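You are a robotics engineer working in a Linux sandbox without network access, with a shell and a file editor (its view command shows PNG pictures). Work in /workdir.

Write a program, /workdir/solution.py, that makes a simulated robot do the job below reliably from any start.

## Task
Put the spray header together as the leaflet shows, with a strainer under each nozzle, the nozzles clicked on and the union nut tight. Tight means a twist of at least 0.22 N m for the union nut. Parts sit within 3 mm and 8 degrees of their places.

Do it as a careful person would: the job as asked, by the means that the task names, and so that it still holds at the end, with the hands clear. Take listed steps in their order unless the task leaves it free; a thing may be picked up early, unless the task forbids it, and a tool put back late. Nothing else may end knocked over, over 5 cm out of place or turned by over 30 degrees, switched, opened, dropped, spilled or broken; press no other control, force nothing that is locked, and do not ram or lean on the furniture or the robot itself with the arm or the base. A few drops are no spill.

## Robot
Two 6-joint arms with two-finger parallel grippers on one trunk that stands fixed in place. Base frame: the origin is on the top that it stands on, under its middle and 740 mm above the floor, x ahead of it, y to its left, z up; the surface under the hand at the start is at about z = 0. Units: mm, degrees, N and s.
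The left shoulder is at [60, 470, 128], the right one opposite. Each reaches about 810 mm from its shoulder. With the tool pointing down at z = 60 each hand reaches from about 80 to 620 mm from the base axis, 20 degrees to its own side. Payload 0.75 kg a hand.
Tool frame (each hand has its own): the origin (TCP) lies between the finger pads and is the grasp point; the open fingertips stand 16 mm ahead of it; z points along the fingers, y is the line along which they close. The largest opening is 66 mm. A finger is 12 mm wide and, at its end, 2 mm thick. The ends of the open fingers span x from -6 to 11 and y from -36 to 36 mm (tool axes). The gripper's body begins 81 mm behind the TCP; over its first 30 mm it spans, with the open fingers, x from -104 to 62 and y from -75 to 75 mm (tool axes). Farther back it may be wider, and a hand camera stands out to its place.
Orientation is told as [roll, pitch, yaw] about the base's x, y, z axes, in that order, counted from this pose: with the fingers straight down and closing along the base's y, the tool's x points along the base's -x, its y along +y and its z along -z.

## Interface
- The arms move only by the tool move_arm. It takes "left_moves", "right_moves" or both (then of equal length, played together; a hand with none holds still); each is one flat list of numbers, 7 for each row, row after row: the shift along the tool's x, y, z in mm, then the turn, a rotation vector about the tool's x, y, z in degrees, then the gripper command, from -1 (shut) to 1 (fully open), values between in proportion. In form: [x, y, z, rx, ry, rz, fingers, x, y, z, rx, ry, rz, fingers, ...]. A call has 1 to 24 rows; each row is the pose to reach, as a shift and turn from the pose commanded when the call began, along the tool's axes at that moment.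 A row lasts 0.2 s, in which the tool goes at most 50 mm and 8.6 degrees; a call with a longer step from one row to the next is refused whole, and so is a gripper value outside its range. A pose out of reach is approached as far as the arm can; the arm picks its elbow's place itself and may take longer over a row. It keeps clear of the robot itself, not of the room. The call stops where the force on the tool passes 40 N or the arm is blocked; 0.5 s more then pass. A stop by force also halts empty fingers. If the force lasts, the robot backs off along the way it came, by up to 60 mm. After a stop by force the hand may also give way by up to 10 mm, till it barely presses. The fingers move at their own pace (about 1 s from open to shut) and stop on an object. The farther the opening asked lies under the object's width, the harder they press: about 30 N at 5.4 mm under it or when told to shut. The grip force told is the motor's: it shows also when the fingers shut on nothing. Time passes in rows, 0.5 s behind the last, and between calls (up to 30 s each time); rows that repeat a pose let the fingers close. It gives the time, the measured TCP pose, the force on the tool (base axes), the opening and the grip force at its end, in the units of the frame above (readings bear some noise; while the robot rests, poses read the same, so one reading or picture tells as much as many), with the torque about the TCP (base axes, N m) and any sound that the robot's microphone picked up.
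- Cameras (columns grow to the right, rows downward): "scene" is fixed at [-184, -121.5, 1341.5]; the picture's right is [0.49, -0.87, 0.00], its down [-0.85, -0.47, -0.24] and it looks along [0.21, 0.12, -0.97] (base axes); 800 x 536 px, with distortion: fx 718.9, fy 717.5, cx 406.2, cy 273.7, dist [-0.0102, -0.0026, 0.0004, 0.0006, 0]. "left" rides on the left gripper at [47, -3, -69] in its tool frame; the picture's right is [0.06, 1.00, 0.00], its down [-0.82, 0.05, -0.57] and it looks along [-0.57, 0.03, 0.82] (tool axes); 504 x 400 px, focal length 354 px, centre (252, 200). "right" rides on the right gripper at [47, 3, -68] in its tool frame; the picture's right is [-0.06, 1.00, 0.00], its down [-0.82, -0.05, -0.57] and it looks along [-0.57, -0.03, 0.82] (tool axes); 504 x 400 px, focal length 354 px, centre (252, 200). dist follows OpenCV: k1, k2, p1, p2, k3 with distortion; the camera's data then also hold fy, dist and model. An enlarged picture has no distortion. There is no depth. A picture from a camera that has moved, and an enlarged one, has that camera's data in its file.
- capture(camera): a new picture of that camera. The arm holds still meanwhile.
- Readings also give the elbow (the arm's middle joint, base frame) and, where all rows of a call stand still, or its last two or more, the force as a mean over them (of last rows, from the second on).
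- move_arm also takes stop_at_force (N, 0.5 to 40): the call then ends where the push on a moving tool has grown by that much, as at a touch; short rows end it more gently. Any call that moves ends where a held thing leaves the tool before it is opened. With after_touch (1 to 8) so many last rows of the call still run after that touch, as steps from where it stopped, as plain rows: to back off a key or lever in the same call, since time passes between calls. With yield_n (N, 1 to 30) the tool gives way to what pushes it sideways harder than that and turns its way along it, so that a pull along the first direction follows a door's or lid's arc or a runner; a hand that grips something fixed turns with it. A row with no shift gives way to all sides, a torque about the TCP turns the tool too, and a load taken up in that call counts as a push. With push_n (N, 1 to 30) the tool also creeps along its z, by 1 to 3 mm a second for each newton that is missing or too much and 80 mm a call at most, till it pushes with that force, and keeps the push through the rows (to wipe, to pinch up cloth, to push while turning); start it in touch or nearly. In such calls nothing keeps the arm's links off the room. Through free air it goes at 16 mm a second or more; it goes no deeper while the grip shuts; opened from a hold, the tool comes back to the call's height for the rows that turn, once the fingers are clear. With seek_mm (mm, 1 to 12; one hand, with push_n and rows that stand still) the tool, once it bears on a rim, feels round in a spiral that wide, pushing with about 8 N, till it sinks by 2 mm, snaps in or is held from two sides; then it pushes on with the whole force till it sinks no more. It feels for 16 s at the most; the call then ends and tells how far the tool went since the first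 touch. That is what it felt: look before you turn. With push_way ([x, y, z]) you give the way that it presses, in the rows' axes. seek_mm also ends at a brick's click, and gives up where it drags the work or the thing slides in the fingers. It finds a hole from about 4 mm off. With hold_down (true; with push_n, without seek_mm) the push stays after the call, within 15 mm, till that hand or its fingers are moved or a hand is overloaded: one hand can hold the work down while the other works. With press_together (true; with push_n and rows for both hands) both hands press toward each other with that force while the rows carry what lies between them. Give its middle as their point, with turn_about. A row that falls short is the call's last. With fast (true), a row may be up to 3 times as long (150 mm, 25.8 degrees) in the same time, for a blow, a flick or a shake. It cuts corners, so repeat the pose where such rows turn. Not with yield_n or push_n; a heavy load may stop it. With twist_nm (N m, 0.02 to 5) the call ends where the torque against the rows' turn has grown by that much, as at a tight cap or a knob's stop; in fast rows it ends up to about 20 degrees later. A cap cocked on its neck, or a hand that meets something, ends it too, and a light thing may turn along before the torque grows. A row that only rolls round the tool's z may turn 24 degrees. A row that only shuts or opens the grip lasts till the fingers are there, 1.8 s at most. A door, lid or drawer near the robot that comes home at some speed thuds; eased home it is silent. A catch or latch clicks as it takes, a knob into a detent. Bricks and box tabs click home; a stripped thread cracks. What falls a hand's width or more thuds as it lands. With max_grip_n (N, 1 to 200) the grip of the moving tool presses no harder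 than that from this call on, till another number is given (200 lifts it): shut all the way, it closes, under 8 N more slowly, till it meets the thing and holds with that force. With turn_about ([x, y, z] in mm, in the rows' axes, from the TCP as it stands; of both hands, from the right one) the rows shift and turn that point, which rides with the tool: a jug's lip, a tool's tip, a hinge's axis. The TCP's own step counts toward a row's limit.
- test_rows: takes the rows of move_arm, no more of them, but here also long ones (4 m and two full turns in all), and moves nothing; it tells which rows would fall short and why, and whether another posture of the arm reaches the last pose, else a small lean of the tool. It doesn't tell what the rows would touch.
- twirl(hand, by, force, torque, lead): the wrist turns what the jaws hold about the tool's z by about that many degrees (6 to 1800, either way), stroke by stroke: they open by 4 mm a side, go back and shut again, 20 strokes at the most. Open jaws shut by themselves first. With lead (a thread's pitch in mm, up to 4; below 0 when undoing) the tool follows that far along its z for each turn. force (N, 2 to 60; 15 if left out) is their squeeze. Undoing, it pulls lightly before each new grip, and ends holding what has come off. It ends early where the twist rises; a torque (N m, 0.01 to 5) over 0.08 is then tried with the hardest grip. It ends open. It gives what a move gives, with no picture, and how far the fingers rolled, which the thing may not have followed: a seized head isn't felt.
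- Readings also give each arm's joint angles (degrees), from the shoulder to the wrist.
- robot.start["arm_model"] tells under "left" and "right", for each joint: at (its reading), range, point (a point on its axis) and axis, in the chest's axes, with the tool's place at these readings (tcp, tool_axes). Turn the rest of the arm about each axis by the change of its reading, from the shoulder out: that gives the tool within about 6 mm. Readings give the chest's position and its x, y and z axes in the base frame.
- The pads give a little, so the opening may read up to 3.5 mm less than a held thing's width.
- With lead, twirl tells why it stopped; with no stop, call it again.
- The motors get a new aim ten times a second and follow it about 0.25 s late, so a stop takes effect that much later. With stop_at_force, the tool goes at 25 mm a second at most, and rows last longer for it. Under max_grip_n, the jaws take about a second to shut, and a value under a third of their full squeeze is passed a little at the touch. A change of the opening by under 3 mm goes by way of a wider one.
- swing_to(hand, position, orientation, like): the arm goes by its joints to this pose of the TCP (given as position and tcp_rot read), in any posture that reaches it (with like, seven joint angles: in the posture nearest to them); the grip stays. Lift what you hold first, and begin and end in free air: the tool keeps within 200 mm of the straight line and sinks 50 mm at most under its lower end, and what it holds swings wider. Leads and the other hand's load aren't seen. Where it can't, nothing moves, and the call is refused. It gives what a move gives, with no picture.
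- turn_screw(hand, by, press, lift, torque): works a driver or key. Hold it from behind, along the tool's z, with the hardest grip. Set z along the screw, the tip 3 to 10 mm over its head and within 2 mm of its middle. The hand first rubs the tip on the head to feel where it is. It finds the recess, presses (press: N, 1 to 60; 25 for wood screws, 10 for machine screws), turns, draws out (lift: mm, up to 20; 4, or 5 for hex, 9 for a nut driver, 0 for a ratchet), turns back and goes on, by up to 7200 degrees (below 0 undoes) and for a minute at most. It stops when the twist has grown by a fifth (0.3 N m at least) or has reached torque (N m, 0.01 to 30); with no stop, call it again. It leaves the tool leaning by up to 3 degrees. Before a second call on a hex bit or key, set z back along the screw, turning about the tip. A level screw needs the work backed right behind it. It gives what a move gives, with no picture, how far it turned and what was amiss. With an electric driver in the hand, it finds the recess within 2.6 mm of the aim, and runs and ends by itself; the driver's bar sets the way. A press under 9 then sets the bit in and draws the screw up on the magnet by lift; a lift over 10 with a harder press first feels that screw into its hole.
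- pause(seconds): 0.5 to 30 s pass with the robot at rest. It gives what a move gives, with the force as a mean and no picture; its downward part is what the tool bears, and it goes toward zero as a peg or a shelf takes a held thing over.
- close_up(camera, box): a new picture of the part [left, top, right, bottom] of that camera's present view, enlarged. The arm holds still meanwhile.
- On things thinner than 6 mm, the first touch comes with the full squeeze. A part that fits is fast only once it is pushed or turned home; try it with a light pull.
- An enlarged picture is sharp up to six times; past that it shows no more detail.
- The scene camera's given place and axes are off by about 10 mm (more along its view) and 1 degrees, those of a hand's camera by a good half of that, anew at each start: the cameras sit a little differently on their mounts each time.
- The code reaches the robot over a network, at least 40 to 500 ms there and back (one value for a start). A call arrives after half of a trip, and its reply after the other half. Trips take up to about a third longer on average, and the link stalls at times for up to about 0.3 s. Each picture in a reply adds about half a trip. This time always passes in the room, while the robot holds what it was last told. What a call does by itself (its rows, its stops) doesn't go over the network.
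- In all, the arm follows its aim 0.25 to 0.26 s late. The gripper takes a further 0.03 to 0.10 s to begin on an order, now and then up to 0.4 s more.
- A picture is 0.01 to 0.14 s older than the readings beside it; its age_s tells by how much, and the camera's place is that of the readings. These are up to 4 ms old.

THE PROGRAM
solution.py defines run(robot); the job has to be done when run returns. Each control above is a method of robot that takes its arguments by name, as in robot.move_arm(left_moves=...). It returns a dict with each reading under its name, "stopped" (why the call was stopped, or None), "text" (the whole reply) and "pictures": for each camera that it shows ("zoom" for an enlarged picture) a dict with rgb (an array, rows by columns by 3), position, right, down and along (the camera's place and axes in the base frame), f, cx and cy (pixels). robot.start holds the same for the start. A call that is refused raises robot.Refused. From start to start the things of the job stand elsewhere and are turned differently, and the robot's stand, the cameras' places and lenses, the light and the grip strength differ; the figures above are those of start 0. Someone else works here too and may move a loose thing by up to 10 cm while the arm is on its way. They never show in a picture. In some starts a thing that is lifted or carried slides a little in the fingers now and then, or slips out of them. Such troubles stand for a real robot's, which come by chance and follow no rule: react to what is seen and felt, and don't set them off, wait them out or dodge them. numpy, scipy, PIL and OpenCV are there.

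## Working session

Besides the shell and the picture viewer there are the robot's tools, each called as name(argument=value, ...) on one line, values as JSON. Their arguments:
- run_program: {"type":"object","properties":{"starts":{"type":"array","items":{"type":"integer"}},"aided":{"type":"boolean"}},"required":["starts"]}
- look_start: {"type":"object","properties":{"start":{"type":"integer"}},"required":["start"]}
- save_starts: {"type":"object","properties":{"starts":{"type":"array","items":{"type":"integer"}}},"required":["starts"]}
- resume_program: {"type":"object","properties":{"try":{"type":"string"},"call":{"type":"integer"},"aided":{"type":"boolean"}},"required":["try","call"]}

Start 0 reads:
time: 0.0
left_position: [299.1, 292.7, 279.3]
left_tcp_rot: [0.5, 0.5, -0.1]
left_wrist_force: [-0.1, -0.7, 0.7]
left_moment: [-0.01, -0.03, 0.02]
left_gripper_width: 66.4
left_finger_force: 0.0
left_joint angles: [36.6, -10.5, 0.0, 91.9, -0.1, 99.4, 36.5]
left_elbow: [64.5, 470.3, 434.3]
right_position: [288.5, -16.6, 216.8]
right_tcp_rot: [-0.8, 0.5, 0.2]
right_wrist_force: [0.1, 0.0, -0.1]
right_moment: [-0.01, 0.03, -0.01]
right_gripper_width: 66.2
right_finger_force: 0.1
right_joint angles: [63.2, 35.0, 0.0, 40.1, 0.1, 105.8, 63.0]
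right_elbow: [157.7, -272.7, 340.0]
chest position: [-0.1, 0.0, 128.1]
chest axes: [[1.0, 0.0, 0.0], [0.0, 1.0, 0.0], [0.0, 0.0, 1.0]]
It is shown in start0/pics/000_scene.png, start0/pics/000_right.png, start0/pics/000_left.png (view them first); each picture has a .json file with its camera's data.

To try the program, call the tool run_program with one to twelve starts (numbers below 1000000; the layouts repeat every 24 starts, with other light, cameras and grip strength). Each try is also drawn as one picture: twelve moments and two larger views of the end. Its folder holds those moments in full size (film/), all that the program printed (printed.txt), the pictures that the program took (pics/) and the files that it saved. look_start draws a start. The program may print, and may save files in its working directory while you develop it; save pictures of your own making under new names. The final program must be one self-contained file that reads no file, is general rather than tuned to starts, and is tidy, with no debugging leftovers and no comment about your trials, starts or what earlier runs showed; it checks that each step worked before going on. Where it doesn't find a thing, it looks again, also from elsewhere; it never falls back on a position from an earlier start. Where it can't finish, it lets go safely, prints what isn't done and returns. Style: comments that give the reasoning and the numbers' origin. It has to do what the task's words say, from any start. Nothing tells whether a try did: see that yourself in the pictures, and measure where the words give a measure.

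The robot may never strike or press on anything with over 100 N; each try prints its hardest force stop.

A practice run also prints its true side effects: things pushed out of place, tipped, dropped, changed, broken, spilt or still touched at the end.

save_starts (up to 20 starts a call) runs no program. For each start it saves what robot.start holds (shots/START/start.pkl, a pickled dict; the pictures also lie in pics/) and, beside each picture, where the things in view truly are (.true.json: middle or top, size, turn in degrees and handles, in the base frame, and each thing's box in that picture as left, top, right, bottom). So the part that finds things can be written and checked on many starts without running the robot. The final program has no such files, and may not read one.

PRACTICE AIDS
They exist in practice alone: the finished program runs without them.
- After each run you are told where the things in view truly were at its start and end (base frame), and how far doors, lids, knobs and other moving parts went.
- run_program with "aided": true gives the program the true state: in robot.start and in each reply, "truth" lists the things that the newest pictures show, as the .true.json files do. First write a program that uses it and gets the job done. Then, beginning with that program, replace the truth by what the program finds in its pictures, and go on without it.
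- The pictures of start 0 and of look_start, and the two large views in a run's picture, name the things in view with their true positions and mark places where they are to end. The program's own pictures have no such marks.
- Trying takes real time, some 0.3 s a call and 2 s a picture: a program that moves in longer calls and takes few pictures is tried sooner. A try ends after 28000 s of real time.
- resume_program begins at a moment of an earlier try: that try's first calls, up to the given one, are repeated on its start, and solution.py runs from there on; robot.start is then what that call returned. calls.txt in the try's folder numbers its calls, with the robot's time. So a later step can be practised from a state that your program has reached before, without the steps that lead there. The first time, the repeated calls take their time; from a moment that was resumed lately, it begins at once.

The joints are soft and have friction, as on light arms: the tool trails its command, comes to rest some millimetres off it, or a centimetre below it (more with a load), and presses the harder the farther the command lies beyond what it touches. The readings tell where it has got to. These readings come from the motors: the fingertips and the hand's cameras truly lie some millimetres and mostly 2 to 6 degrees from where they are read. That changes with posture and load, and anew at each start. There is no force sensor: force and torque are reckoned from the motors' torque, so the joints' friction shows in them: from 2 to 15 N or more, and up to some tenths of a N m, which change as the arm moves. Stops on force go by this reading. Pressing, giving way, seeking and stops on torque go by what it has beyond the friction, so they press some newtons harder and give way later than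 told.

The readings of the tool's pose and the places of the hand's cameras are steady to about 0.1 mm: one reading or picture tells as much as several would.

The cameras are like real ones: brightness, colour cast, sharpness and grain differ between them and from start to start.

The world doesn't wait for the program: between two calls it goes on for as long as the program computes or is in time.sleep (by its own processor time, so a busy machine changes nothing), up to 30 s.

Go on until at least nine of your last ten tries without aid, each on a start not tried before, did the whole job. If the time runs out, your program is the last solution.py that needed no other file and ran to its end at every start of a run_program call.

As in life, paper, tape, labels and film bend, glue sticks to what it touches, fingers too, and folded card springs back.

```bash
cd /workdir; ls -laR . | head -50; cat start0/pics/*.json; nproc; free -g; python3 -c "import cv2, numpy, scipy; print(cv2.__version__, numpy.__version__, scipy.__version__)"
```

```text
.:
total 16
drwxr-xr-x  4 agent agent 4096 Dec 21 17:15 .
drwxr-xr-x 22 root  root  4096 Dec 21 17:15 ..
drwxr-xr-x  2 agent agent 4096 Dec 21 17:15 pics
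drwxr-xr-x  3 agent agent 4096 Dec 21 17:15 start0

./pics:
total 8
drwxr-xr-x 2 agent agent 4096 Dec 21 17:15 .
drwxr-xr-x 4 agent agent 4096 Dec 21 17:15 ..

./start0:
total 12
drwxr-xr-x 3 agent agent 4096 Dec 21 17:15 .
drwxr-xr-x 4 agent agent 4096 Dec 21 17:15 ..
drwxr-xr-x 2 agent agent 4096 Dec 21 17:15 pics

./start0/pics:
total 1056
drwxr-xr-x 2 agent agent   4096 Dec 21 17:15 .
drwxr-xr-x 3 agent agent   4096 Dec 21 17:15 ..
-rw-r--r-- 1 agent agent    194 Jan  1  1970 000_left.json
-rw-r--r-- 1 agent agent 233689 Jan  1  1970 000_left.png
-rw-r--r-- 1 agent agent    195 Jan  1  1970 000_right.json
-rw-r--r-- 1 agent agent 252177 Jan  1  1970 000_right.png
-rw-r--r-- 1 agent agent    276 Jan  1  1970 000_scene.json
-rw-r--r-- 1 agent agent 568608 Jan  1  1970 000_scene.png
{"position": [252.9, 289.2, 348.6], "right": [-0.0575, 0.9983, 0.0083], "down": [0.8212, 0.0426, 0.5692], "along": [0.5678, 0.0396, -0.8221], "f": 353.8, "cx": 252.0, "cy": 200.0, "age_s": 0.11}{"position": [241.6, -13.7, 284.8], "right": [0.0568, 0.9983, -0.015], "down": [0.8212, -0.0381, 0.5693], "along": [0.5678, -0.0446, -0.822], "f": 353.8, "cx": 252.0, "cy": 200.0, "age_s": 0.114}{"position": [-184.0, -121.5, 1341.5], "right": [0.4896, -0.8719, 0.0], "down": [-0.8459, -0.475, -0.2427], "along": [0.2116, 0.1188, -0.9701], "f": 718.9, "cx": 406.2, "cy": 273.7, "fy": 717.5, "dist": [-0.0102, -0.0026, 0.0004, 0.0006, 0], "model": "radial", "age_s": 0.097}2
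               total        used        free      shared  buff/cache   available
Mem:               3           0           3           0           0           3
Swap:              0           0           0
4.12.0 2.3.5 1.16.1
```

View /workdir/start0/pics/000_scene.png

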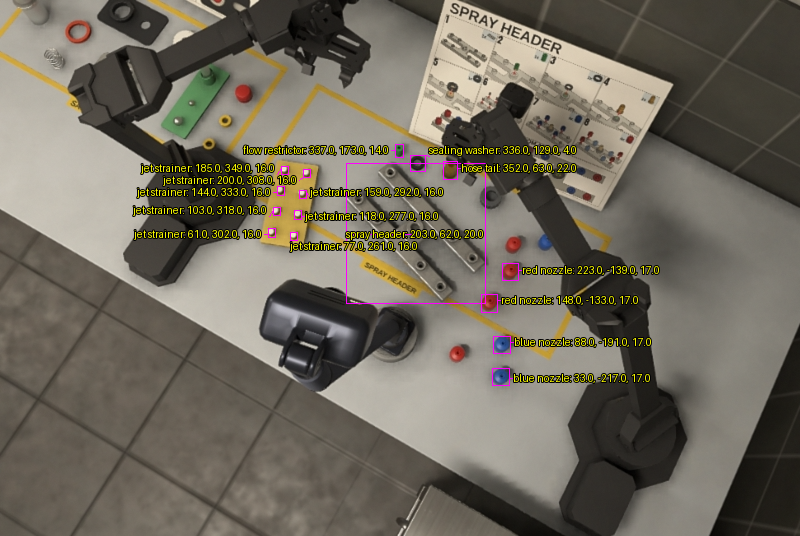

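View /workdir/start0/pics/000_right.png

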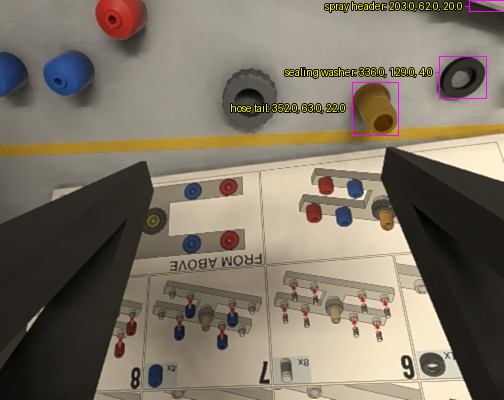

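View /workdir/start0/pics/000_left.png

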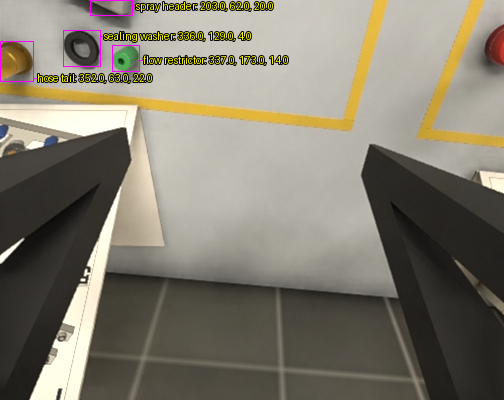

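save_starts(starts=[0,1,2,3,4,5,6,7,8,9,10,11])

```text
shots/0: start.pkl, pics/000_scene.true.json, pics/000_right.true.json, pics/000_left.true.json
shots/1: start.pkl, pics/000_scene.true.json, pics/000_right.true.json, pics/000_left.true.json
shots/2: start.pkl, pics/000_scene.true.json, pics/000_right.true.json, pics/000_left.true.json
shots/3: start.pkl, pics/000_scene.true.json, pics/000_right.true.json, pics/000_left.true.json
shots/4: start.pkl, pics/000_scene.true.json, pics/000_right.true.json, pics/000_left.true.json
shots/5: start.pkl, pics/000_scene.true.json, pics/000_right.true.json, pics/000_left.true.json
shots/6: start.pkl, pics/000_scene.true.json, pics/000_right.true.json, pics/000_left.true.json
shots/7: start.pkl, pics/000_scene.true.json, pics/000_right.true.json, pics/000_left.true.json
shots/8: start.pkl, pics/000_scene.true.json, pics/000_right.true.json, pics/000_left.true.json
shots/9: start.pkl, pics/000_scene.true.json, pics/000_right.true.json, pics/000_left.true.json
shots/10: start.pkl, pics/000_scene.true.json, pics/000_right.true.json, pics/000_left.true.json
shots/11: start.pkl, pics/000_scene.true.json, pics/000_right.true.json, pics/000_left.true.json
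```

look_start(start=1)

```text
time: 0.0
left_position: [336.2, 322.9, 264.3]
left_tcp_rot: [0.4, 0.6, -0.1]
left_wrist_force: [-0.2, -0.8, -0.1]
left_moment: [0.0, 0.02, 0.0]
left_gripper_width: 65.9
left_finger_force: 0.0
left_joint angles: [28.1, -8.1, 0.0, 92.2, -0.1, 96.6, 28.0]
left_elbow: [77.2, 463.4, 433.7]
right_position: [288.1, -20.3, 217.0]
right_tcp_rot: [-0.9, 0.5, 0.0]
right_wrist_force: [0.2, 1.1, 0.4]
right_moment: [-0.03, 0.05, -0.02]
right_gripper_width: 66.0
right_finger_force: 0.0
right_joint angles: [63.1, 34.0, 0.0, 41.9, 0.1, 105.1, 63.0]
right_elbow: [158.7, -275.3, 343.6]
chest position: [-0.1, 0.0, 128.0]
chest axes: [[1.0, 0.0, 0.0], [0.0, 1.0, 0.0], [0.0, 0.0, 1.0]]
pictures: runs/002_start1/pics/000_scene.png, runs/002_start1/pics/000_right.png, runs/002_start1/pics/000_left.png
```

```bash
cd /workdir; cat shots/0/pics/000_scene.true.json; echo; ls shots/0 shots/0/pics; python3 -c "
import pickle
s=pickle.load(open('shots/0/start.pkl','rb'))
for k,v in s.items():
    if k=='pictures':
        for c,p in v.items(): print(c,{a:(b if a!='rgb' else b.shape) for a,b in p.items()})
    else: print(k,repr(v))
"
```

```text
{"time_s": 0.0, "things": [{"name": "spray header", "centre": [203.0, 62.0, 20.0], "size": [280.0, 114.0, 40.0], "yaw": -108.0, "tilt": 0, "foot_top_z": [0.0, 40.0], "box": [346, 163, 485, 303]}, {"name": "jet strainer", "centre": [61.0, 302.0, 16.0], "size": [12.0, 12.0, 24.0], "yaw": 111.0, "tilt": 0, "foot_top_z": [4.0, 28.0], "box": [268, 228, 275, 237]}, {"name": "jet strainer", "centre": [103.0, 318.0, 16.0], "size": [12.0, 12.0, 24.0], "yaw": 111.0, "tilt": 0, "foot_top_z": [4.0, 28.0], "box": [273, 207, 280, 215]}, {"name": "jet strainer", "centre": [144.0, 333.0, 16.0], "size": [12.0, 12.0, 24.0], "yaw": 111.0, "tilt":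 0, "foot_top_z": [4.0, 28.0], "box": [277, 186, 284, 195]}, {"name": "jet strainer", "centre": [185.0, 349.0, 16.0], "size": [12.0, 12.0, 24.0], "yaw": 111.0, "tilt": 0, "foot_top_z": [4.0, 28.0], "box": [281, 166, 288, 174]}, {"name": "jet strainer", "centre": [77.0, 261.0, 16.0], "size": [12.0, 12.0, 24.0], "yaw": 111.0, "tilt": 0, "foot_top_z": [4.0, 28.0], "box": [290, 232, 297, 240]}, {"name": "jet strainer", "centre": [118.0, 277.0, 16.0], "size": [12.0, 12.0, 24.0], "yaw": 111.0, "tilt": 0, "foot_top_z": [4.0, 28.0], "box": [294, 210, 301, 219]}, {"name": "jet strainer", "centre": [159.0, 292.0, 16.0], "size": [12.0, 12.0, 24.0], "yaw": 111.0, "tilt": 0, "foot_top_z": [4.0, 28.0], "box": [299, 190, 306, 198]}, {"name": "jet strainer", "centre": [200.0, 308.0, 16.0], "size": [12.0, 12.0, 24.0], "yaw": 111.0, "tilt": 0, "foot_top_z": [4.0, 28.0], "box": [303, 169, 310, 177]}, {"name": "flow restrictor", "centre": [337.0, 173.0, 14.0], "size": [16.0, 16.0, 28.0], "yaw": 127.0, "tilt": 0, "foot_top_z": [0.0, 28.0], "box": [395, 144, 403, 157]}, {"name": "sealing washer", "centre": [336.0, 129.0, 4.0], "size": [30.0, 30.0, 8.0], "yaw": 87.0, "tilt": 0, "foot_top_z": [0.0, 8.0], "box": [410, 155, 425, 171]}, {"name": "hose tail", "centre": [352.0, 63.0, 22.0], "size": [30.0, 30.0, 43.0], "yaw": 94.0, "tilt": 0, "foot_top_z": [0.0, 43.0], "box": [443, 161, 457, 179]}, {"name": "red nozzle", "centre": [148.0, -133.0, 17.0], "size": [28.0, 28.0, 33.0], "yaw": 99.0, "tilt": 0, "foot_top_z": [0.0, 33.0], "box": [481, 294, 497, 312]}, {"name": "blue nozzle", "centre": [88.0, -191.0, 17.0], "size": [28.0, 28.0, 33.0], "yaw": 85.0, "tilt": 0, "foot_top_z": [0.0, 33.0], "box": [493, 336, 510, 353]}, {"name": "blue nozzle", "centre": [33.0, -217.0, 17.0], "size": [28.0, 28.0, 33.0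], "yaw": 105.0, "tilt": 0, "foot_top_z": [0.0, 33.0], "box": [492, 368, 509, 385]}, {"name": "red nozzle", "centre": [223.0, -139.0, 17.0], "size": [28.0, 28.0, 33.0], "yaw": 76.0, "tilt": 0, "foot_top_z": [0.0, 33.0], "box": [502, 263, 518, 280]}]}
shots/0:
pics
start.pkl

shots/0/pics:
000_left.json
000_left.png
000_left.true.json
000_right.json
000_right.png
000_right.true.json
000_scene.json
000_scene.png
000_scene.true.json
stopped None
text 'time: 0.0\nleft_position: [299.1, 292.7, 279.3]\nleft_tcp_rot: [0.5, 0.5, -0.1]\nleft_wrist_force: [-0.1, -0.7, 0.7]\nleft_moment: [-0.01, -0.03, 0.02]\nleft_gripper_width: 66.4\nleft_finger_force: 0.0\nleft_joint angles: [36.6, -10.5, 0.0, 91.9, -0.1, 99.4, 36.5]\nleft_elbow: [64.5, 470.3, 434.3]\nright_position: [288.5, -16.6, 216.8]\nright_tcp_rot: [-0.8, 0.5, 0.2]\nright_wrist_force: [0.1, 0.0, -0.1]\nright_moment: [-0.01, 0.03, -0.01]\nright_gripper_width: 66.2\nright_finger_force: 0.1\nright_joint angles: [63.2, 35.0, 0.0, 40.1, 0.1, 105.8, 63.0]\nright_elbow: [157.7, -272.7, 340.0]\nchest position: [-0.1, 0.0, 128.1]\nchest axes: [[1.0, 0.0, 0.0], [0.0, 1.0, 0.0], [0.0, 0.0, 1.0]]'
time 0.0
left_position [299.1, 292.7, 279.3]
left_tcp_rot [0.5, 0.5, -0.1]
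left_wrist_force [-0.1, -0.7, 0.7]
left_moment [-0.01, -0.03, 0.02]
left_gripper_width 66.4
left_finger_force 0.0
left_joint angles [36.6, -10.5, 0.0, 91.9, -0.1, 99.4, 36.5]
left_elbow [64.5, 470.3, 434.3]
right_position [288.5, -16.6, 216.8]
right_tcp_rot [-0.8, 0.5, 0.2]
right_wrist_force [0.1, 0.0, -0.1]
right_moment [-0.01, 0.03, -0.01]
right_gripper_width 66.2
right_finger_force 0.1
right_joint angles [63.2, 35.0, 0.0, 40.1, 0.1, 105.8, 63.0]
right_elbow [157.7, -272.7, 340.0]
chest position [-0.1, 0.0, 128.1]
chest axes [[1.0, 0.0, 0.0], [0.0, 1.0, 0.0], [0.0, 0.0, 1.0]]
scene {'position': array([-184. , -121.5, 1341.5]), 'right': array([ 0.4896, -0.8719,  0.    ]), 'down': array([-0.8459, -0.475 , -0.2427]), 'along': array([ 0.2116,  0.1188, -0.9701]), 'f': 718.9, 'cx': 406.2, 'cy': 273.7, 'fy': 717.5, 'dist': array([-0.0102, -0.0026,  0.0004,  0.0006,  0.    ]), 'model': 'radial', 'age_s': 0.097, 'rgb': (536, 800, 3)}
right {'position': array([241.6, -13.7, 284.8]), 'right': array([ 0.0568,  0.9983, -0.015 ]), 'down': array([ 0.8212, -0.0381,  0.5693]), 'along': array([ 0.5678, -0.0446, -0.822 ]), 'f': 353.8, 'cx': 252.0, 'cy': 200.0, 'age_s': 0.114, 'rgb': (400, 504, 3)}
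left {'position': array([252.9, 289.2, 348.6]), 'right': array([-0.0575,  0.9983,  0.0083]), 'down': array([0.8212, 0.0426, 0.5692]), 'along': array([ 0.5678,  0.0396, -0.8221]), 'f': 353.8, 'cx': 252.0, 'cy': 200.0, 'age_s': 0.11, 'rgb': (400, 504, 3)}
arm_model {'left': {'at': [36.6, -10.55, 0.0, 91.88, -0.06, 99.39, 36.48], 'range': [[-175.0, 175.0], [-104.0, 70.0], [0.0, 0.0], [2.0, 178.0], [-175.0, 175.0], [-105.0, 126.0], [-175.0, 175.0]], 'point': [[60.0, 470.0, -48.0], [60.0, 470.0, 0.0], [60.0, 470.0, 0.0], [62.9, 467.8, 305.9], [221.6, 350.0, 336.0], [301.0, 291.0, 351.1], [300.0, 291.9, 246.3]], 'axis': [[0.0, 0.0, -1.0], [0.5962, 0.8028, 0.0], [0.0, 0.0, 0.0], [0.5962, 0.8028, 0.0], [-0.7936, 0.5894, -0.1507], [0.5961, 0.8029, 0.001], [0.0095, -0.0083, 0.9999]], 'slides': [False, False, False, False, False, False, False], 'tcp': [299.2, 292.7, 151.3], 'tool_axes': [[-1.0, 0.0012, 0.0088], [0.0013, 1.0, 0.0083], [-0.0088, 0.0083, -0.9999]]}, 'right': {'at': [63.22, 35.02, 0.0, 40.13, 0.12, 105.84, 63.0], 'range': [[-175.0, 175.0], [-104.0, 70.0], [0.0, 0.0], [2.0, 178.0], [-175.0, 175.0], [-105.0, 126.0], [-175.0, 175.0]], 'point': [[60.0, -470.0, -48.0], [60.0, -470.0, 0.0], [60.0, -470.0, 0.0], [159.5, -272.8, 211.5], [246.6, -100.2, 262.8], [290.2, -13.9, 288.4], [289.2, -15.4, 183.7]], 'axis': [[0.0, 0.0, 1.0], [-0.8928, 0.4505, 0.0], [0.0, 0.0, 0.0], [-0.8928, 0.4505, 0.0], [0.4355, 0.863, 0.2562], [-0.893, 0.45, 0.002], [-0.0095, -0.0146, -0.9998]], 'slides': [False, False, False, False, False, False, False], 'tcp': [288.3, -16.8, 88.7], 'tool_axes': [[-1.0, -0.0037, 0.0088], [-0.0038, 0.9999, -0.0145], [-0.0087, -0.0146, -0.9999]]}}
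```

View /workdir/runs/002_start1/pics/000_scene.png

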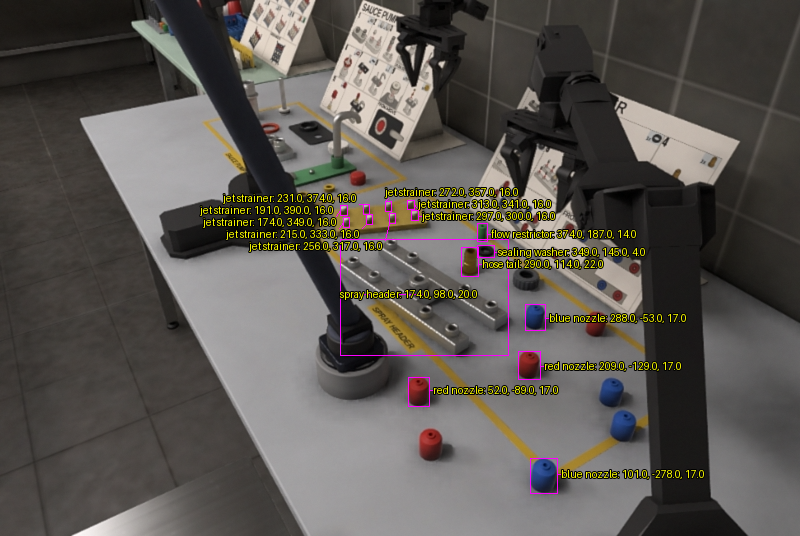

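save_starts(starts=[12,13,14,15,16,17,18,19,20,21,22,23])

```text
shots/12: start.pkl, pics/000_scene.true.json, pics/000_right.true.json, pics/000_left.true.json
shots/13: start.pkl, pics/000_scene.true.json, pics/000_right.true.json, pics/000_left.true.json
shots/14: start.pkl, pics/000_scene.true.json, pics/000_right.true.json, pics/000_left.true.json
shots/15: start.pkl, pics/000_scene.true.json, pics/000_right.true.json, pics/000_left.true.json
shots/16: start.pkl, pics/000_scene.true.json, pics/000_right.true.json, pics/000_left.true.json
shots/17: start.pkl, pics/000_scene.true.json, pics/000_right.true.json, pics/000_left.true.json
shots/18: start.pkl, pics/000_scene.true.json, pics/000_right.true.json, pics/000_left.true.json
shots/19: start.pkl, pics/000_scene.true.json, pics/000_right.true.json, pics/000_left.true.json
shots/20: start.pkl, pics/000_scene.true.json, pics/000_right.true.json, pics/000_left.true.json
shots/21: start.pkl, pics/000_scene.true.json, pics/000_right.true.json, pics/000_left.true.json
shots/22: start.pkl, pics/000_scene.true.json, pics/000_right.true.json, pics/000_left.true.json
shots/23: start.pkl, pics/000_scene.true.json, pics/000_right.true.json, pics/000_left.true.json
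```

```bash
cd /workdir; mkdir -p tmp; cat > tools_montage.py <<'E'
import cv2, numpy as np, sys
def montage(files, out, cols, scale=1.0, labels=None):
    ims=[]
    for i,f in enumerate(files):
        im=cv2.imread(f) if isinstance(f,str) else f
        im=cv2.resize(im,None,fx=scale,fy=scale,interpolation=cv2.INTER_AREA if scale<1 else cv2.INTER_CUBIC)
        if labels: cv2.putText(im,str(labels[i]),(5,18),0,0.6,(0,255,255),2)
        ims.append(im)
    h=max(i.shape[0] for i in ims); w=max(i.shape[1] for i in ims)
    rows=(len(ims)+cols-1)//cols
    M=np.zeros((rows*h,cols*w,3),np.uint8)
    for k,im in enumerate(ims):
        M[k//cols*h:k//cols*h+im.shape[0],k%cols*w:k%cols*w+im.shape[1]]=im
    cv2.imwrite(out,M)
if __name__=='__main__':
    import os
    montage(sys.argv[4:],sys.argv[1],int(sys.argv[2]),float(sys.argv[3]),[os.path.basename(f)[:-4] for f in sys.argv[4:]])
E
python3 -c "
from tools_montage import *
montage([f'shots/{i}/pics/000_scene.png' for i in range(12)],'tmp/m0.png',3,0.8,list(range(12)))
import pickle
for i in range(12):
    s=pickle.load(open(f'shots/{i}/start.pkl','rb')); p=s['pictures']['scene']
    print(i,p['position'],p['along'],p['f'],p['rgb'].shape,p['model'],p['dist'],s['left_position'],s['right_position'],s['chest position'],s['pictures']['left']['f'],s['pictures']['right']['f'])
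"
```

```text
0 [-184.  -121.5 1341.5] [ 0.2116  0.1188 -0.9701] 718.9 (536, 800, 3) radial [-0.0102 -0.0026  0.0004  0.0006  0.    ] [299.1, 292.7, 279.3] [288.5, -16.6, 216.8] [-0.1, 0.0, 128.1] 353.8 353.8
1 [-269.6 -577.   619.3] [ 0.4335  0.6936 -0.5753] 625.2 (536, 800, 3) radial [-0.0102 -0.0026  0.0004  0.0006  0.    ] [336.2, 322.9, 264.3] [288.1, -20.3, 217.0] [-0.1, 0.0, 128.0] 353.8 353.8
2 [ -77.6   64.4 1094.9] [ 0.2351 -0.0552 -0.9704] 610.8 (536, 800, 3) radial [-0.0102 -0.0026  0.0004  0.0006  0.    ] [309.0, 281.9, 281.4] [395.3, -470.6, 203.5] [-0.0, 0.1, 127.8] 353.8 353.8
3 [-371.1  584.   674.3] [ 0.5517 -0.6093 -0.5695] 718.9 (536, 800, 3) radial [-0.0102 -0.0026  0.0004  0.0006  0.    ] [346.6, 232.9, 218.9] [286.3, -40.5, 263.3] [0.1, 0.0, 128.1] 353.8 353.8
4 [-281.3  456.8  986.3] [ 0.3378 -0.5388 -0.7717] 718.9 (536, 800, 3) radial [-0.0102 -0.0026  0.0004  0.0006  0.    ] [396.4, 471.1, 263.3] [284.6, -371.1, 269.8] [-0.1, 0.1, 128.0] 353.8 353.8
5 [-100.7  -44.6 1112. ] [ 0.2179  0.0119 -0.9759] 662.6 (536, 800, 3) radial [-0.0102 -0.0026  0.0004  0.0006  0.    ] [359.4, 342.1, 253.4] [396.4, -471.2, 248.2] [0.1, 0.1, 128.0] 353.8 353.8
6 [  5.8 198.3 999. ] [ 0.104  -0.1641 -0.9809] 622.9 (536, 800, 3) radial [-0.0102 -0.0026  0.0004  0.0006  0.    ] [288.6, 302.8, 294.5] [288.5, -11.7, 216.4] [0.0, -0.1, 128.0] 353.8 353.8
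7 [-155.3   33.9 1350.6] [ 0.2062  0.0162 -0.9784] 718.9 (536, 800, 3) radial [-0.0102 -0.0026  0.0004  0.0006  0.    ] [295.5, 295.8, 324.4] [288.3, -13.3, 217.0] [-0.0, 0.2, 127.9] 353.8 353.8
8 [-208.7   12.3 1010.6] [ 0.329   0.0633 -0.9422] 613.4 (536, 800, 3) radial [-0.0102 -0.0026  0.0004  0.0006  0.    ] [325.5, 333.6, 276.9] [288.7, -9.7, 216.9] [0.2, -0.1, 128.2] 353.8 353.8
9 [-155.3  -11.6 1360.9] [ 0.188   0.0542 -0.9807] 718.9 (536, 800, 3) radial [-0.0102 -0.0026  0.0004  0.0006  0.    ] [291.4, 200.6, 281.1] [345.3, -72.9, 217.2] [-0.1, 0.1, 128.0] 353.8 353.8
10 [-360.1  358.1  746.5] [ 0.5563 -0.5469 -0.6257] 703.7 (536, 800, 3) radial [-0.0102 -0.0026  0.0004  0.0006  0.    ] [288.2, 8.4, 216.4] [280.4, -310.6, 341.8] [-0.1, -0.1, 127.7] 353.8 353.8
11 [ -44.1  169.2 1024. ] [ 0.2426 -0.0995 -0.965 ] 718.9 (536, 800, 3) radial [-0.0102 -0.0026  0.0004  0.0006  0.    ] [297.9, 293.4, 314.5] [348.4, -58.0, 217.0] [-0.1, 0.0, 127.9] 353.8 353.8
```

View /workdir/tmp/m0.png

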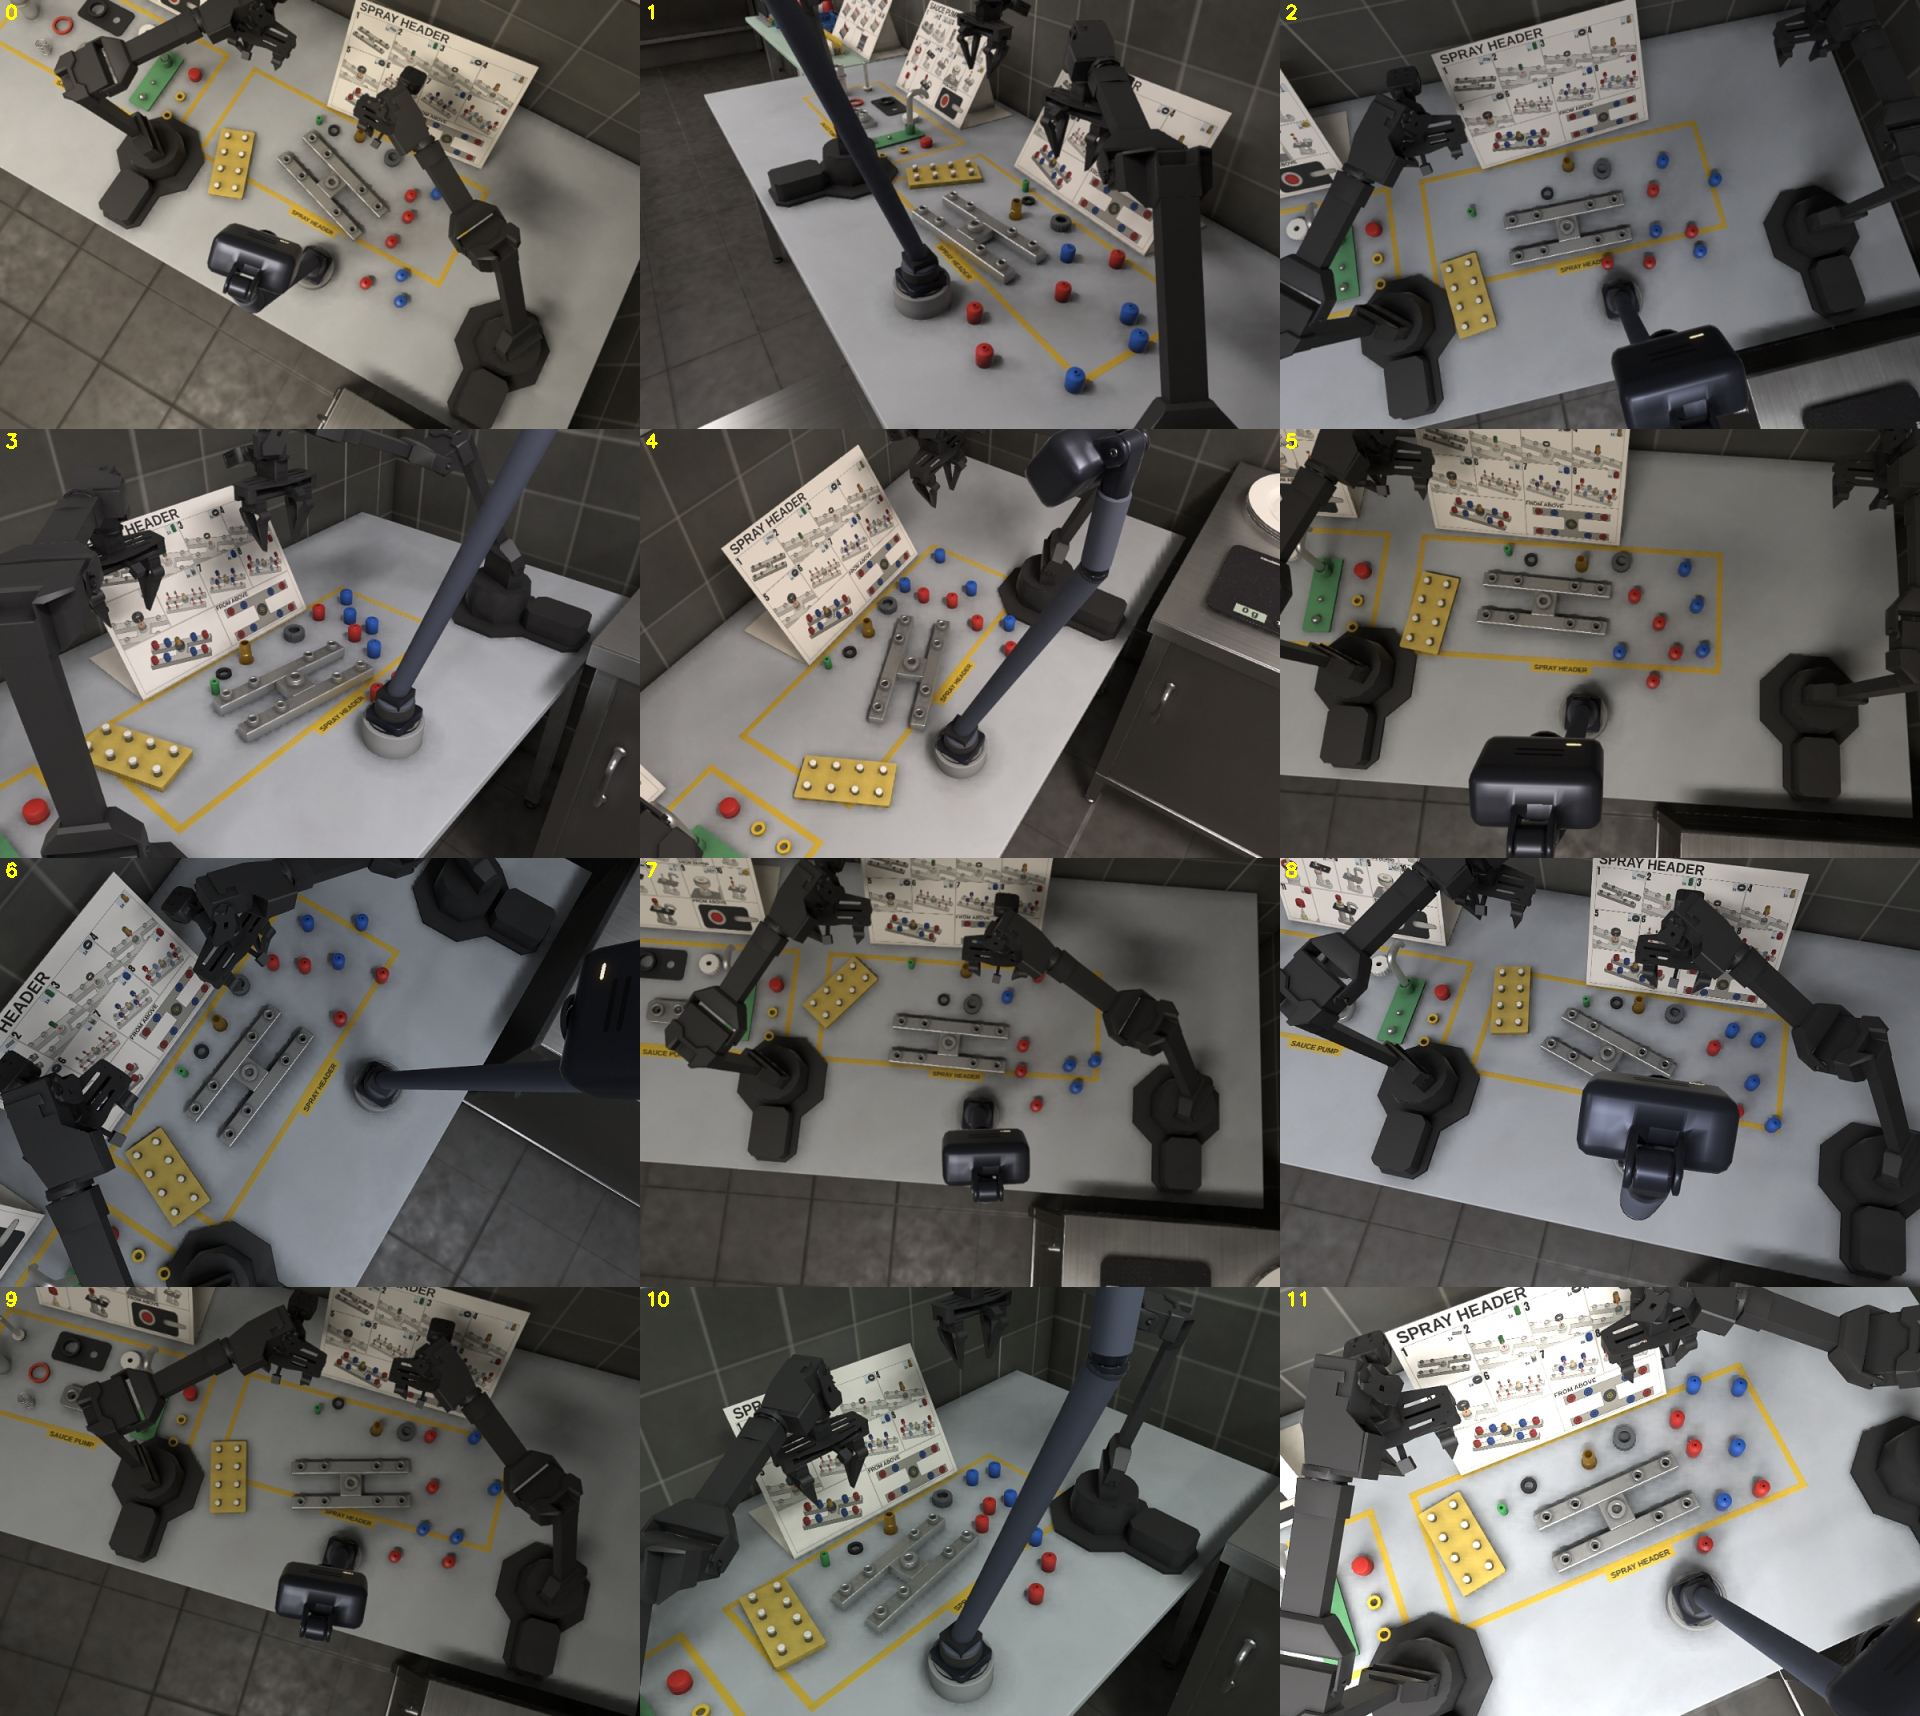

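```bash
cd /workdir; python3 -c "
from tools_montage import *
montage([f'shots/{i}/pics/000_scene.png' for i in range(12,24)],'tmp/m0.png',3,0.8,list(range(12,24)))
import pickle,json
for i in range(24):
    s=pickle.load(open(f'shots/{i}/start.pkl','rb')); p=s['pictures']['scene']
    T={}
    for c in ('scene','left','right'):
        for t in json.load(open(f'shots/{i}/pics/000_{c}.true.json'))['things']:
            T[(t['name'],tuple(t['centre']))]=t
    print(i,p['position'],s['left_position'],s['right_position'],s['left_tcp_rot'],s['right_tcp_rot'])
    print('   ',[(t['name'][:8],t['centre'][:2],t['yaw']) for t in T.values() if 'strainer' not in t['name'] and 'nozzle' not in t['name']])
    print('   N',[(t['name'][:1],[int(x) for x in t['centre'][:2]]) for t in T.values() if  'nozzle' in t['name']])
    S=np.array([t['centre'][:2] for t in T.values() if 'strainer' in t['name']]); print('   S',len(S),S.min(0),S.max(0))
"
cat > solution.py <<'E'
import numpy as np
def run(robot):
    p=robot.start['pictures']['scene']
    r=robot.close_up(camera='scene',box=[90,20,360,300])
    r=robot.close_up(camera='scene',box=[100,60,240,200])
    r=robot.close_up(camera='scene',box=[200,20,340,160])
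    r=robot.close_up(camera='scene',box=[140,160,280,300])
    r=robot.close_up(camera='scene',box=[230,100,370,240])
    r=robot.close_up(camera='scene',box=[220,200,400,380])
    print(r['text'])
    print({k:(v.shape if k=='rgb' else v) for k,v in r['pictures']['zoom'].items()})
E
```

```text
0 [-184.  -121.5 1341.5] [299.1, 292.7, 279.3] [288.5, -16.6, 216.8] [0.5, 0.5, -0.1] [-0.8, 0.5, 0.2]
    [('spray he', [203.0, 62.0], -108.0), ('flow res', [337.0, 173.0], 127.0), ('sealing ', [336.0, 129.0], 87.0), ('hose tai', [352.0, 63.0], 94.0)]
   N [('r', [148, -133]), ('b', [88, -191]), ('b', [33, -217]), ('r', [223, -139])]
   S 8 [ 61. 261.] [200. 349.]
1 [-269.6 -577.   619.3] [336.2, 322.9, 264.3] [288.1, -20.3, 217.0] [0.4, 0.6, -0.1] [-0.9, 0.5, 0.0]
    [('spray he', [174.0, 98.0], -81.0), ('flow res', [374.0, 187.0], 79.0), ('sealing ', [349.0, 145.0], 92.0), ('hose tai', [290.0, 114.0], 106.0)]
   N [('r', [52, -89]), ('b', [288, -53]), ('b', [101, -278]), ('r', [209, -129])]
   S 8 [174. 300.] [313. 390.]
2 [ -77.6   64.4 1094.9] [309.0, 281.9, 281.4] [395.3, -470.6, 203.5] [0.5, 0.6, -0.2] [-0.1, 0.8, 0.2]
    [('spray he', [188.0, 78.0], -91.0), ('flow res', [276.0, 286.0], 111.0), ('sealing ', [285.0, 107.0], 109.0), ('hose tai', [341.0, 44.0], 84.0)]
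   N [('r', [69, -85]), ('b', [136, -117]), ('b', [68, -203]), ('r', [90, 7])]
   S 8 [ 24. 297.] [160. 356.]
3 [-371.1  584.   674.3] [346.6, 232.9, 218.9] [286.3, -40.5, 263.3] [0.6, 0.6, -0.2] [-0.9, 0.4, 0.2]
    [('spray he', [199.0, 21.0], -100.0), ('flow res', [309.0, 117.0], 93.0), ('sealing ', [338.0, 73.0], 89.0), ('hose tai', [341.0, 14.0], 64.0)]
   N [('r', [76, -61]), ('b', [219, -229]), ('b', [164, -165]), ('r', [228, -183])]
   S 8 [214. 267.] [353. 352.]
4 [-281.3  456.8  986.3] [396.4, 471.1, 263.3] [284.6, -371.1, 269.8] [0.1, 0.8, 0.0] [-0.2, 0.7, 0.1]
    [('spray he', [193.0, -113.0], -67.0), ('flow res', [354.0, -29.0], 75.0), ('sealing ', [339.0, -83.0], 104.0), ('hose tai', [340.0, -150.0], 83.0)]
   N [('r', [144, -300]), ('b', [213, -387]), ('b', [82, -338]), ('r', [230, -328])]
   S 8 [ 78. 112.] [216. 211.]
5 [-100.7  -44.6 1112. ] [359.4, 342.1, 253.4] [396.4, -471.2, 248.2] [0.3, 0.6, -0.1] [0.0, 0.7, 0.0]
    [('spray he', [237.0, 103.0], -92.0), ('flow res', [357.0, 196.0], 98.0), ('sealing ', [343.0, 145.0], 63.0), ('hose tai', [336.0, 30.0], 95.0)]
   N [('r', [82, -139]), ('b', [140, -66]), ('b', [156, -243]), ('r', [210, -147])]
   S 8 [135. 320.] [272. 382.]
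6 [  5.8 198.3 999. ] [288.6, 302.8, 294.5] [288.5, -11.7, 216.4] [0.4, 0.6, -0.1] [-0.9, 0.4, 0.2]
    [('spray he', [230.0, 111.0], -94.0), ('flow res', [349.0, 179.0], 65.0), ('sealing ', [345.0, 123.0], 78.0), ('hose tai', [345.0, 55.0], 102.0)]
   N [('r', [139, -83]), ('b', [208, -189]), ('b', [213, -292]), ('r', [324, -114])]
   S 8 [188. 320.] [327. 410.]
7 [-155.3   33.9 1350.6] [295.5, 295.8, 324.4] [288.3, -13.3, 217.0] [0.4, 0.6, -0.1] [-0.9, 0.5, 0.3]
    [('spray he', [170.0, 80.0], -91.0), ('flow res', [367.0, 190.0], 120.0), ('sealing ', [286.0, 103.0], 67.0), ('hose tai', [361.0, 53.0], 67.0)]
   N [('r', [118, -96]), ('b', [301, -52]), ('b', [157, -271]), ('r', [182, -97])]
   S 8 [219. 297.] [348. 416.]
8 [-208.7   12.3 1010.6] [325.5, 333.6, 276.9] [288.7, -9.7, 216.9] [0.4, 0.6, -0.1] [-0.9, 0.5, 0.2]
    [('spray he', [203.0, 102.0], -109.0), ('flow res', [329.0, 179.0], 98.0), ('sealing ', [346.0, 111.0], 89.0), ('hose tai', [343.0, 59.0], 78.0)]
   N [('b', [322, -158]), ('b', [121, -265]), ('r', [132, -187]), ('b', [205, -214])]
   S 8 [234. 316.] [373. 387.]
9 [-155.3  -11.6 1360.9] [291.4, 200.6, 281.1] [345.3, -72.9, 217.2] [0.6, 0.5, -0.1] [-0.7, 0.6, 0.4]
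    [('spray he', [174.0, 23.0], -73.0), ('flow res', [335.0, 151.0], 55.0), ('sealing ', [369.0, 108.0], 94.0), ('hose tai', [327.0, 0.0], 82.0)]
   N [('r', [38, -121]), ('b', [118, -169]), ('b', [260, -309]), ('r', [222, -165])]
   S 8 [ 44. 268.] [183. 350.]
10 [-360.1  358.1  746.5] [288.2, 8.4, 216.4] [280.4, -310.6, 341.8] [1.0, 0.5, -0.3] [-0.5, 0.5, 0.2]
    [('spray he', [222.0, -89.0], -83.0), ('flow res', [351.0, 9.0], 97.0), ('sealing ', [345.0, -55.0], 102.0), ('hose tai', [340.0, -139.0], 75.0)]
   N [('r', [16, -201]), ('b', [111, -316]), ('b', [227, -375]), ('r', [212, -272])]
   S 8 [216. 111.] [354. 176.]
11 [ -44.1  169.2 1024. ] [297.9, 293.4, 314.5] [348.4, -58.0, 217.0] [0.3, 0.6, 0.0] [-0.8, 0.5, 0.3]
    [('spray he', [200.0, 60.0], -88.0), ('flow res', [287.0, 248.0], 87.0), ('sealing ', [314.0, 189.0], 80.0), ('hose tai', [314.0, 68.0], 78.0)]
   N [('r', [84, -58]), ('b', [227, -194]), ('b', [142, -124]), ('r', [322, -116])]
   S 8 [191. 306.] [328. 370.]
12 [-173.8  211.4 1065.2] [273.8, 224.7, 329.9] [395.5, -469.6, 203.5] [0.7, 0.5, -0.1] [-0.1, 0.8, 0.0]
    [('spray he', [180.0, 75.0], -94.0), ('flow res', [294.0, 79.0], 85.0), ('sealing ', [325.0, 169.0], 106.0), ('hose tai', [364.0, 61.0], 115.0)]
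   N [('r', [68, -88]), ('b', [208, -189]), ('b', [144, -289]), ('r', [215, -119])]
   S 8 [167. 329.] [305. 405.]
13 [-316.7  447.5  737.7] [318.6, 271.1, 260.5] [289.0, 4.9, 217.2] [0.5, 0.6, -0.1] [-0.7, 0.4, 0.3]
    [('spray he', [171.0, 89.0], -73.0), ('flow res', [320.0, 216.0], 80.0), ('sealing ', [303.0, 146.0], 101.0), ('hose tai', [340.0, 75.0], 110.0)]
   N [('r', [126, -113]), ('b', [345, -119]), ('b', [46, -194]), ('r', [179, -95])]
   S 8 [111. 295.] [247. 355.]
14 [-305.   527.1  794.1] [301.7, 289.9, 278.5] [288.7, -6.0, 216.7] [0.5, 0.6, -0.1] [-0.9, 0.4, 0.2]
    [('spray he', [217.0, 68.0], -82.0), ('flow res', [319.0, 201.0], 109.0), ('sealing ', [347.0, 110.0], 87.0), ('hose tai', [352.0, 46.0], 77.0)]
   N [('r', [93, -80]), ('b', [212, -172]), ('b', [71, -218]), ('r', [150, -114])]
   S 8 [151. 306.] [289. 405.]
15 [-78.7   5.3 985.5] [273.2, 225.9, 329.8] [288.3, -16.6, 216.4] [0.7, 0.5, -0.2] [-0.9, 0.5, 0.2]
    [('spray he', [195.0, 66.0], -67.0), ('flow res', [352.0, 241.0], 84.0), ('sealing ', [336.0, 118.0], 82.0), ('hose tai', [340.0, 46.0], 72.0)]
   N [('r', [129, -131]), ('b', [340, -123]), ('b', [193, -289]), ('r', [213, -164])]
   S 8 [169. 302.] [309. 387.]
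16 [-56.4 158.2 968.4] [356.0, 312.9, 241.3] [288.0, -22.0, 217.1] [0.5, 0.8, 0.0] [-0.9, 0.5, 0.2]
    [('spray he', [217.0, 54.0], -93.0), ('flow res', [355.0, 208.0], 103.0), ('sealing ', [321.0, 155.0], 87.0), ('hose tai', [343.0, 65.0], 111.0)]
   N [('r', [115, -21]), ('b', [332, -160]), ('b', [91, -254]), ('r', [97, -78])]
   S 8 [ 87. 281.] [224. 342.]
17 [-331.  -457.5  775.2] [323.9, 138.8, 217.9] [324.7, -136.5, 241.2] [0.7, 0.6, -0.3] [-0.7, 0.4, 0.4]
    [('spray he', [173.0, 28.0], -87.0), ('flow res', [373.0, 174.0], 121.0), ('sealing ', [361.0, 17.0], 106.0), ('hose tai', [283.0, 66.0], 95.0)]
   N [('r', [21, -119]), ('b', [342, -234]), ('b', [63, -203]), ('r', [156, -161])]
   S 8 [148. 227.] [285. 289.]
18 [ -85.2  -88.5 1109.2] [309.0, 282.3, 283.6] [395.5, -469.6, 203.3] [0.5, 0.6, -0.1] [0.1, 0.9, -0.1]
    [('spray he', [231.0, 115.0], -85.0), ('flow res', [358.0, 242.0], 82.0), ('sealing ', [337.0, 161.0], 79.0), ('hose tai', [360.0, 66.0], 84.0)]
   N [('r', [88, -76]), ('b', [157, -104]), ('b', [156, -229]), ('r', [94, -13])]
   S 8 [149. 314.] [285. 375.]
19 [-169.2  188.3 1059.6] [385.9, 416.4, 270.3] [395.5, -469.3, 203.0] [0.2, 0.8, 0.0] [0.1, 0.8, 0.1]
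    [('spray he', [175.0, 100.0], -92.0), ('flow res', [269.0, 154.0], 89.0), ('sealing ', [324.0, 157.0], 109.0), ('hose tai', [352.0, 61.0], 64.0)]
   N [('r', [128, -113]), ('b', [214, -173]), ('b', [27, -198]), ('r', [332, -98])]
   S 8 [ 97. 309.] [234. 368.]
20 [-236.1  314.7 1242. ] [331.5, 254.1, 260.5] [348.2, -57.2, 216.8] [0.5, 0.6, -0.1] [-0.8, 0.6, 0.2]
    [('spray he', [172.0, 54.0], -93.0), ('flow res', [323.0, 250.0], 99.0), ('sealing ', [347.0, 119.0], 86.0), ('hose tai', [272.0, 113.0], 85.0)]
   N [('r', [101, -141]), ('b', [224, -184]), ('b', [74, -216]), ('r', [183, -128])]
   S 8 [ 74. 242.] [209. 352.]
21 [ -27.2   54.8 1014.7] [291.1, 300.9, 338.1] [350.7, -36.9, 216.7] [0.5, 0.6, 0.0] [-0.8, 0.6, 0.2]
    [('spray he', [221.0, 100.0], -90.0), ('flow res', [367.0, 173.0], 87.0), ('sealing ', [389.0, 72.0], 92.0), ('hose tai', [329.0, 48.0], 114.0)]
   N [('r', [109, -110]), ('b', [84, -184]), ('b', [280, -283]), ('r', [190, -119])]
   S 8 [187. 315.] [326. 396.]
22 [-285.1    5.6 1302.7] [369.5, 364.4, 290.7] [288.7, 3.9, 216.8] [0.3, 0.6, 0.0] [-0.8, 0.4, 0.3]
    [('spray he', [163.0, 87.0], -90.0), ('flow res', [360.0, 196.0], 107.0), ('sealing ', [262.0, 149.0], 109.0), ('hose tai', [273.0, -17.0], 126.0)]
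   N [('r', [54, -110]), ('b', [148, -94]), ('b', [112, -232]), ('r', [330, -36])]
   S 8 [155. 313.] [294. 396.]
23 [ -80.3 -127.3 1086.9] [298.9, 292.6, 313.1] [395.4, -469.3, 203.4] [0.4, 0.6, -0.1] [0.0, 0.8, 0.2]
    [('spray he', [198.0, 109.0], -86.0), ('flow res', [382.0, 137.0], 67.0), ('sealing ', [307.0, 126.0], 96.0), ('hose tai', [342.0, 69.0], 82.0)]
   N [('r', [154, -106]), ('b', [225, -195]), ('b', [127, -255]), ('r', [307, -55])]
   S 8 [238. 313.] [377. 399.]
```

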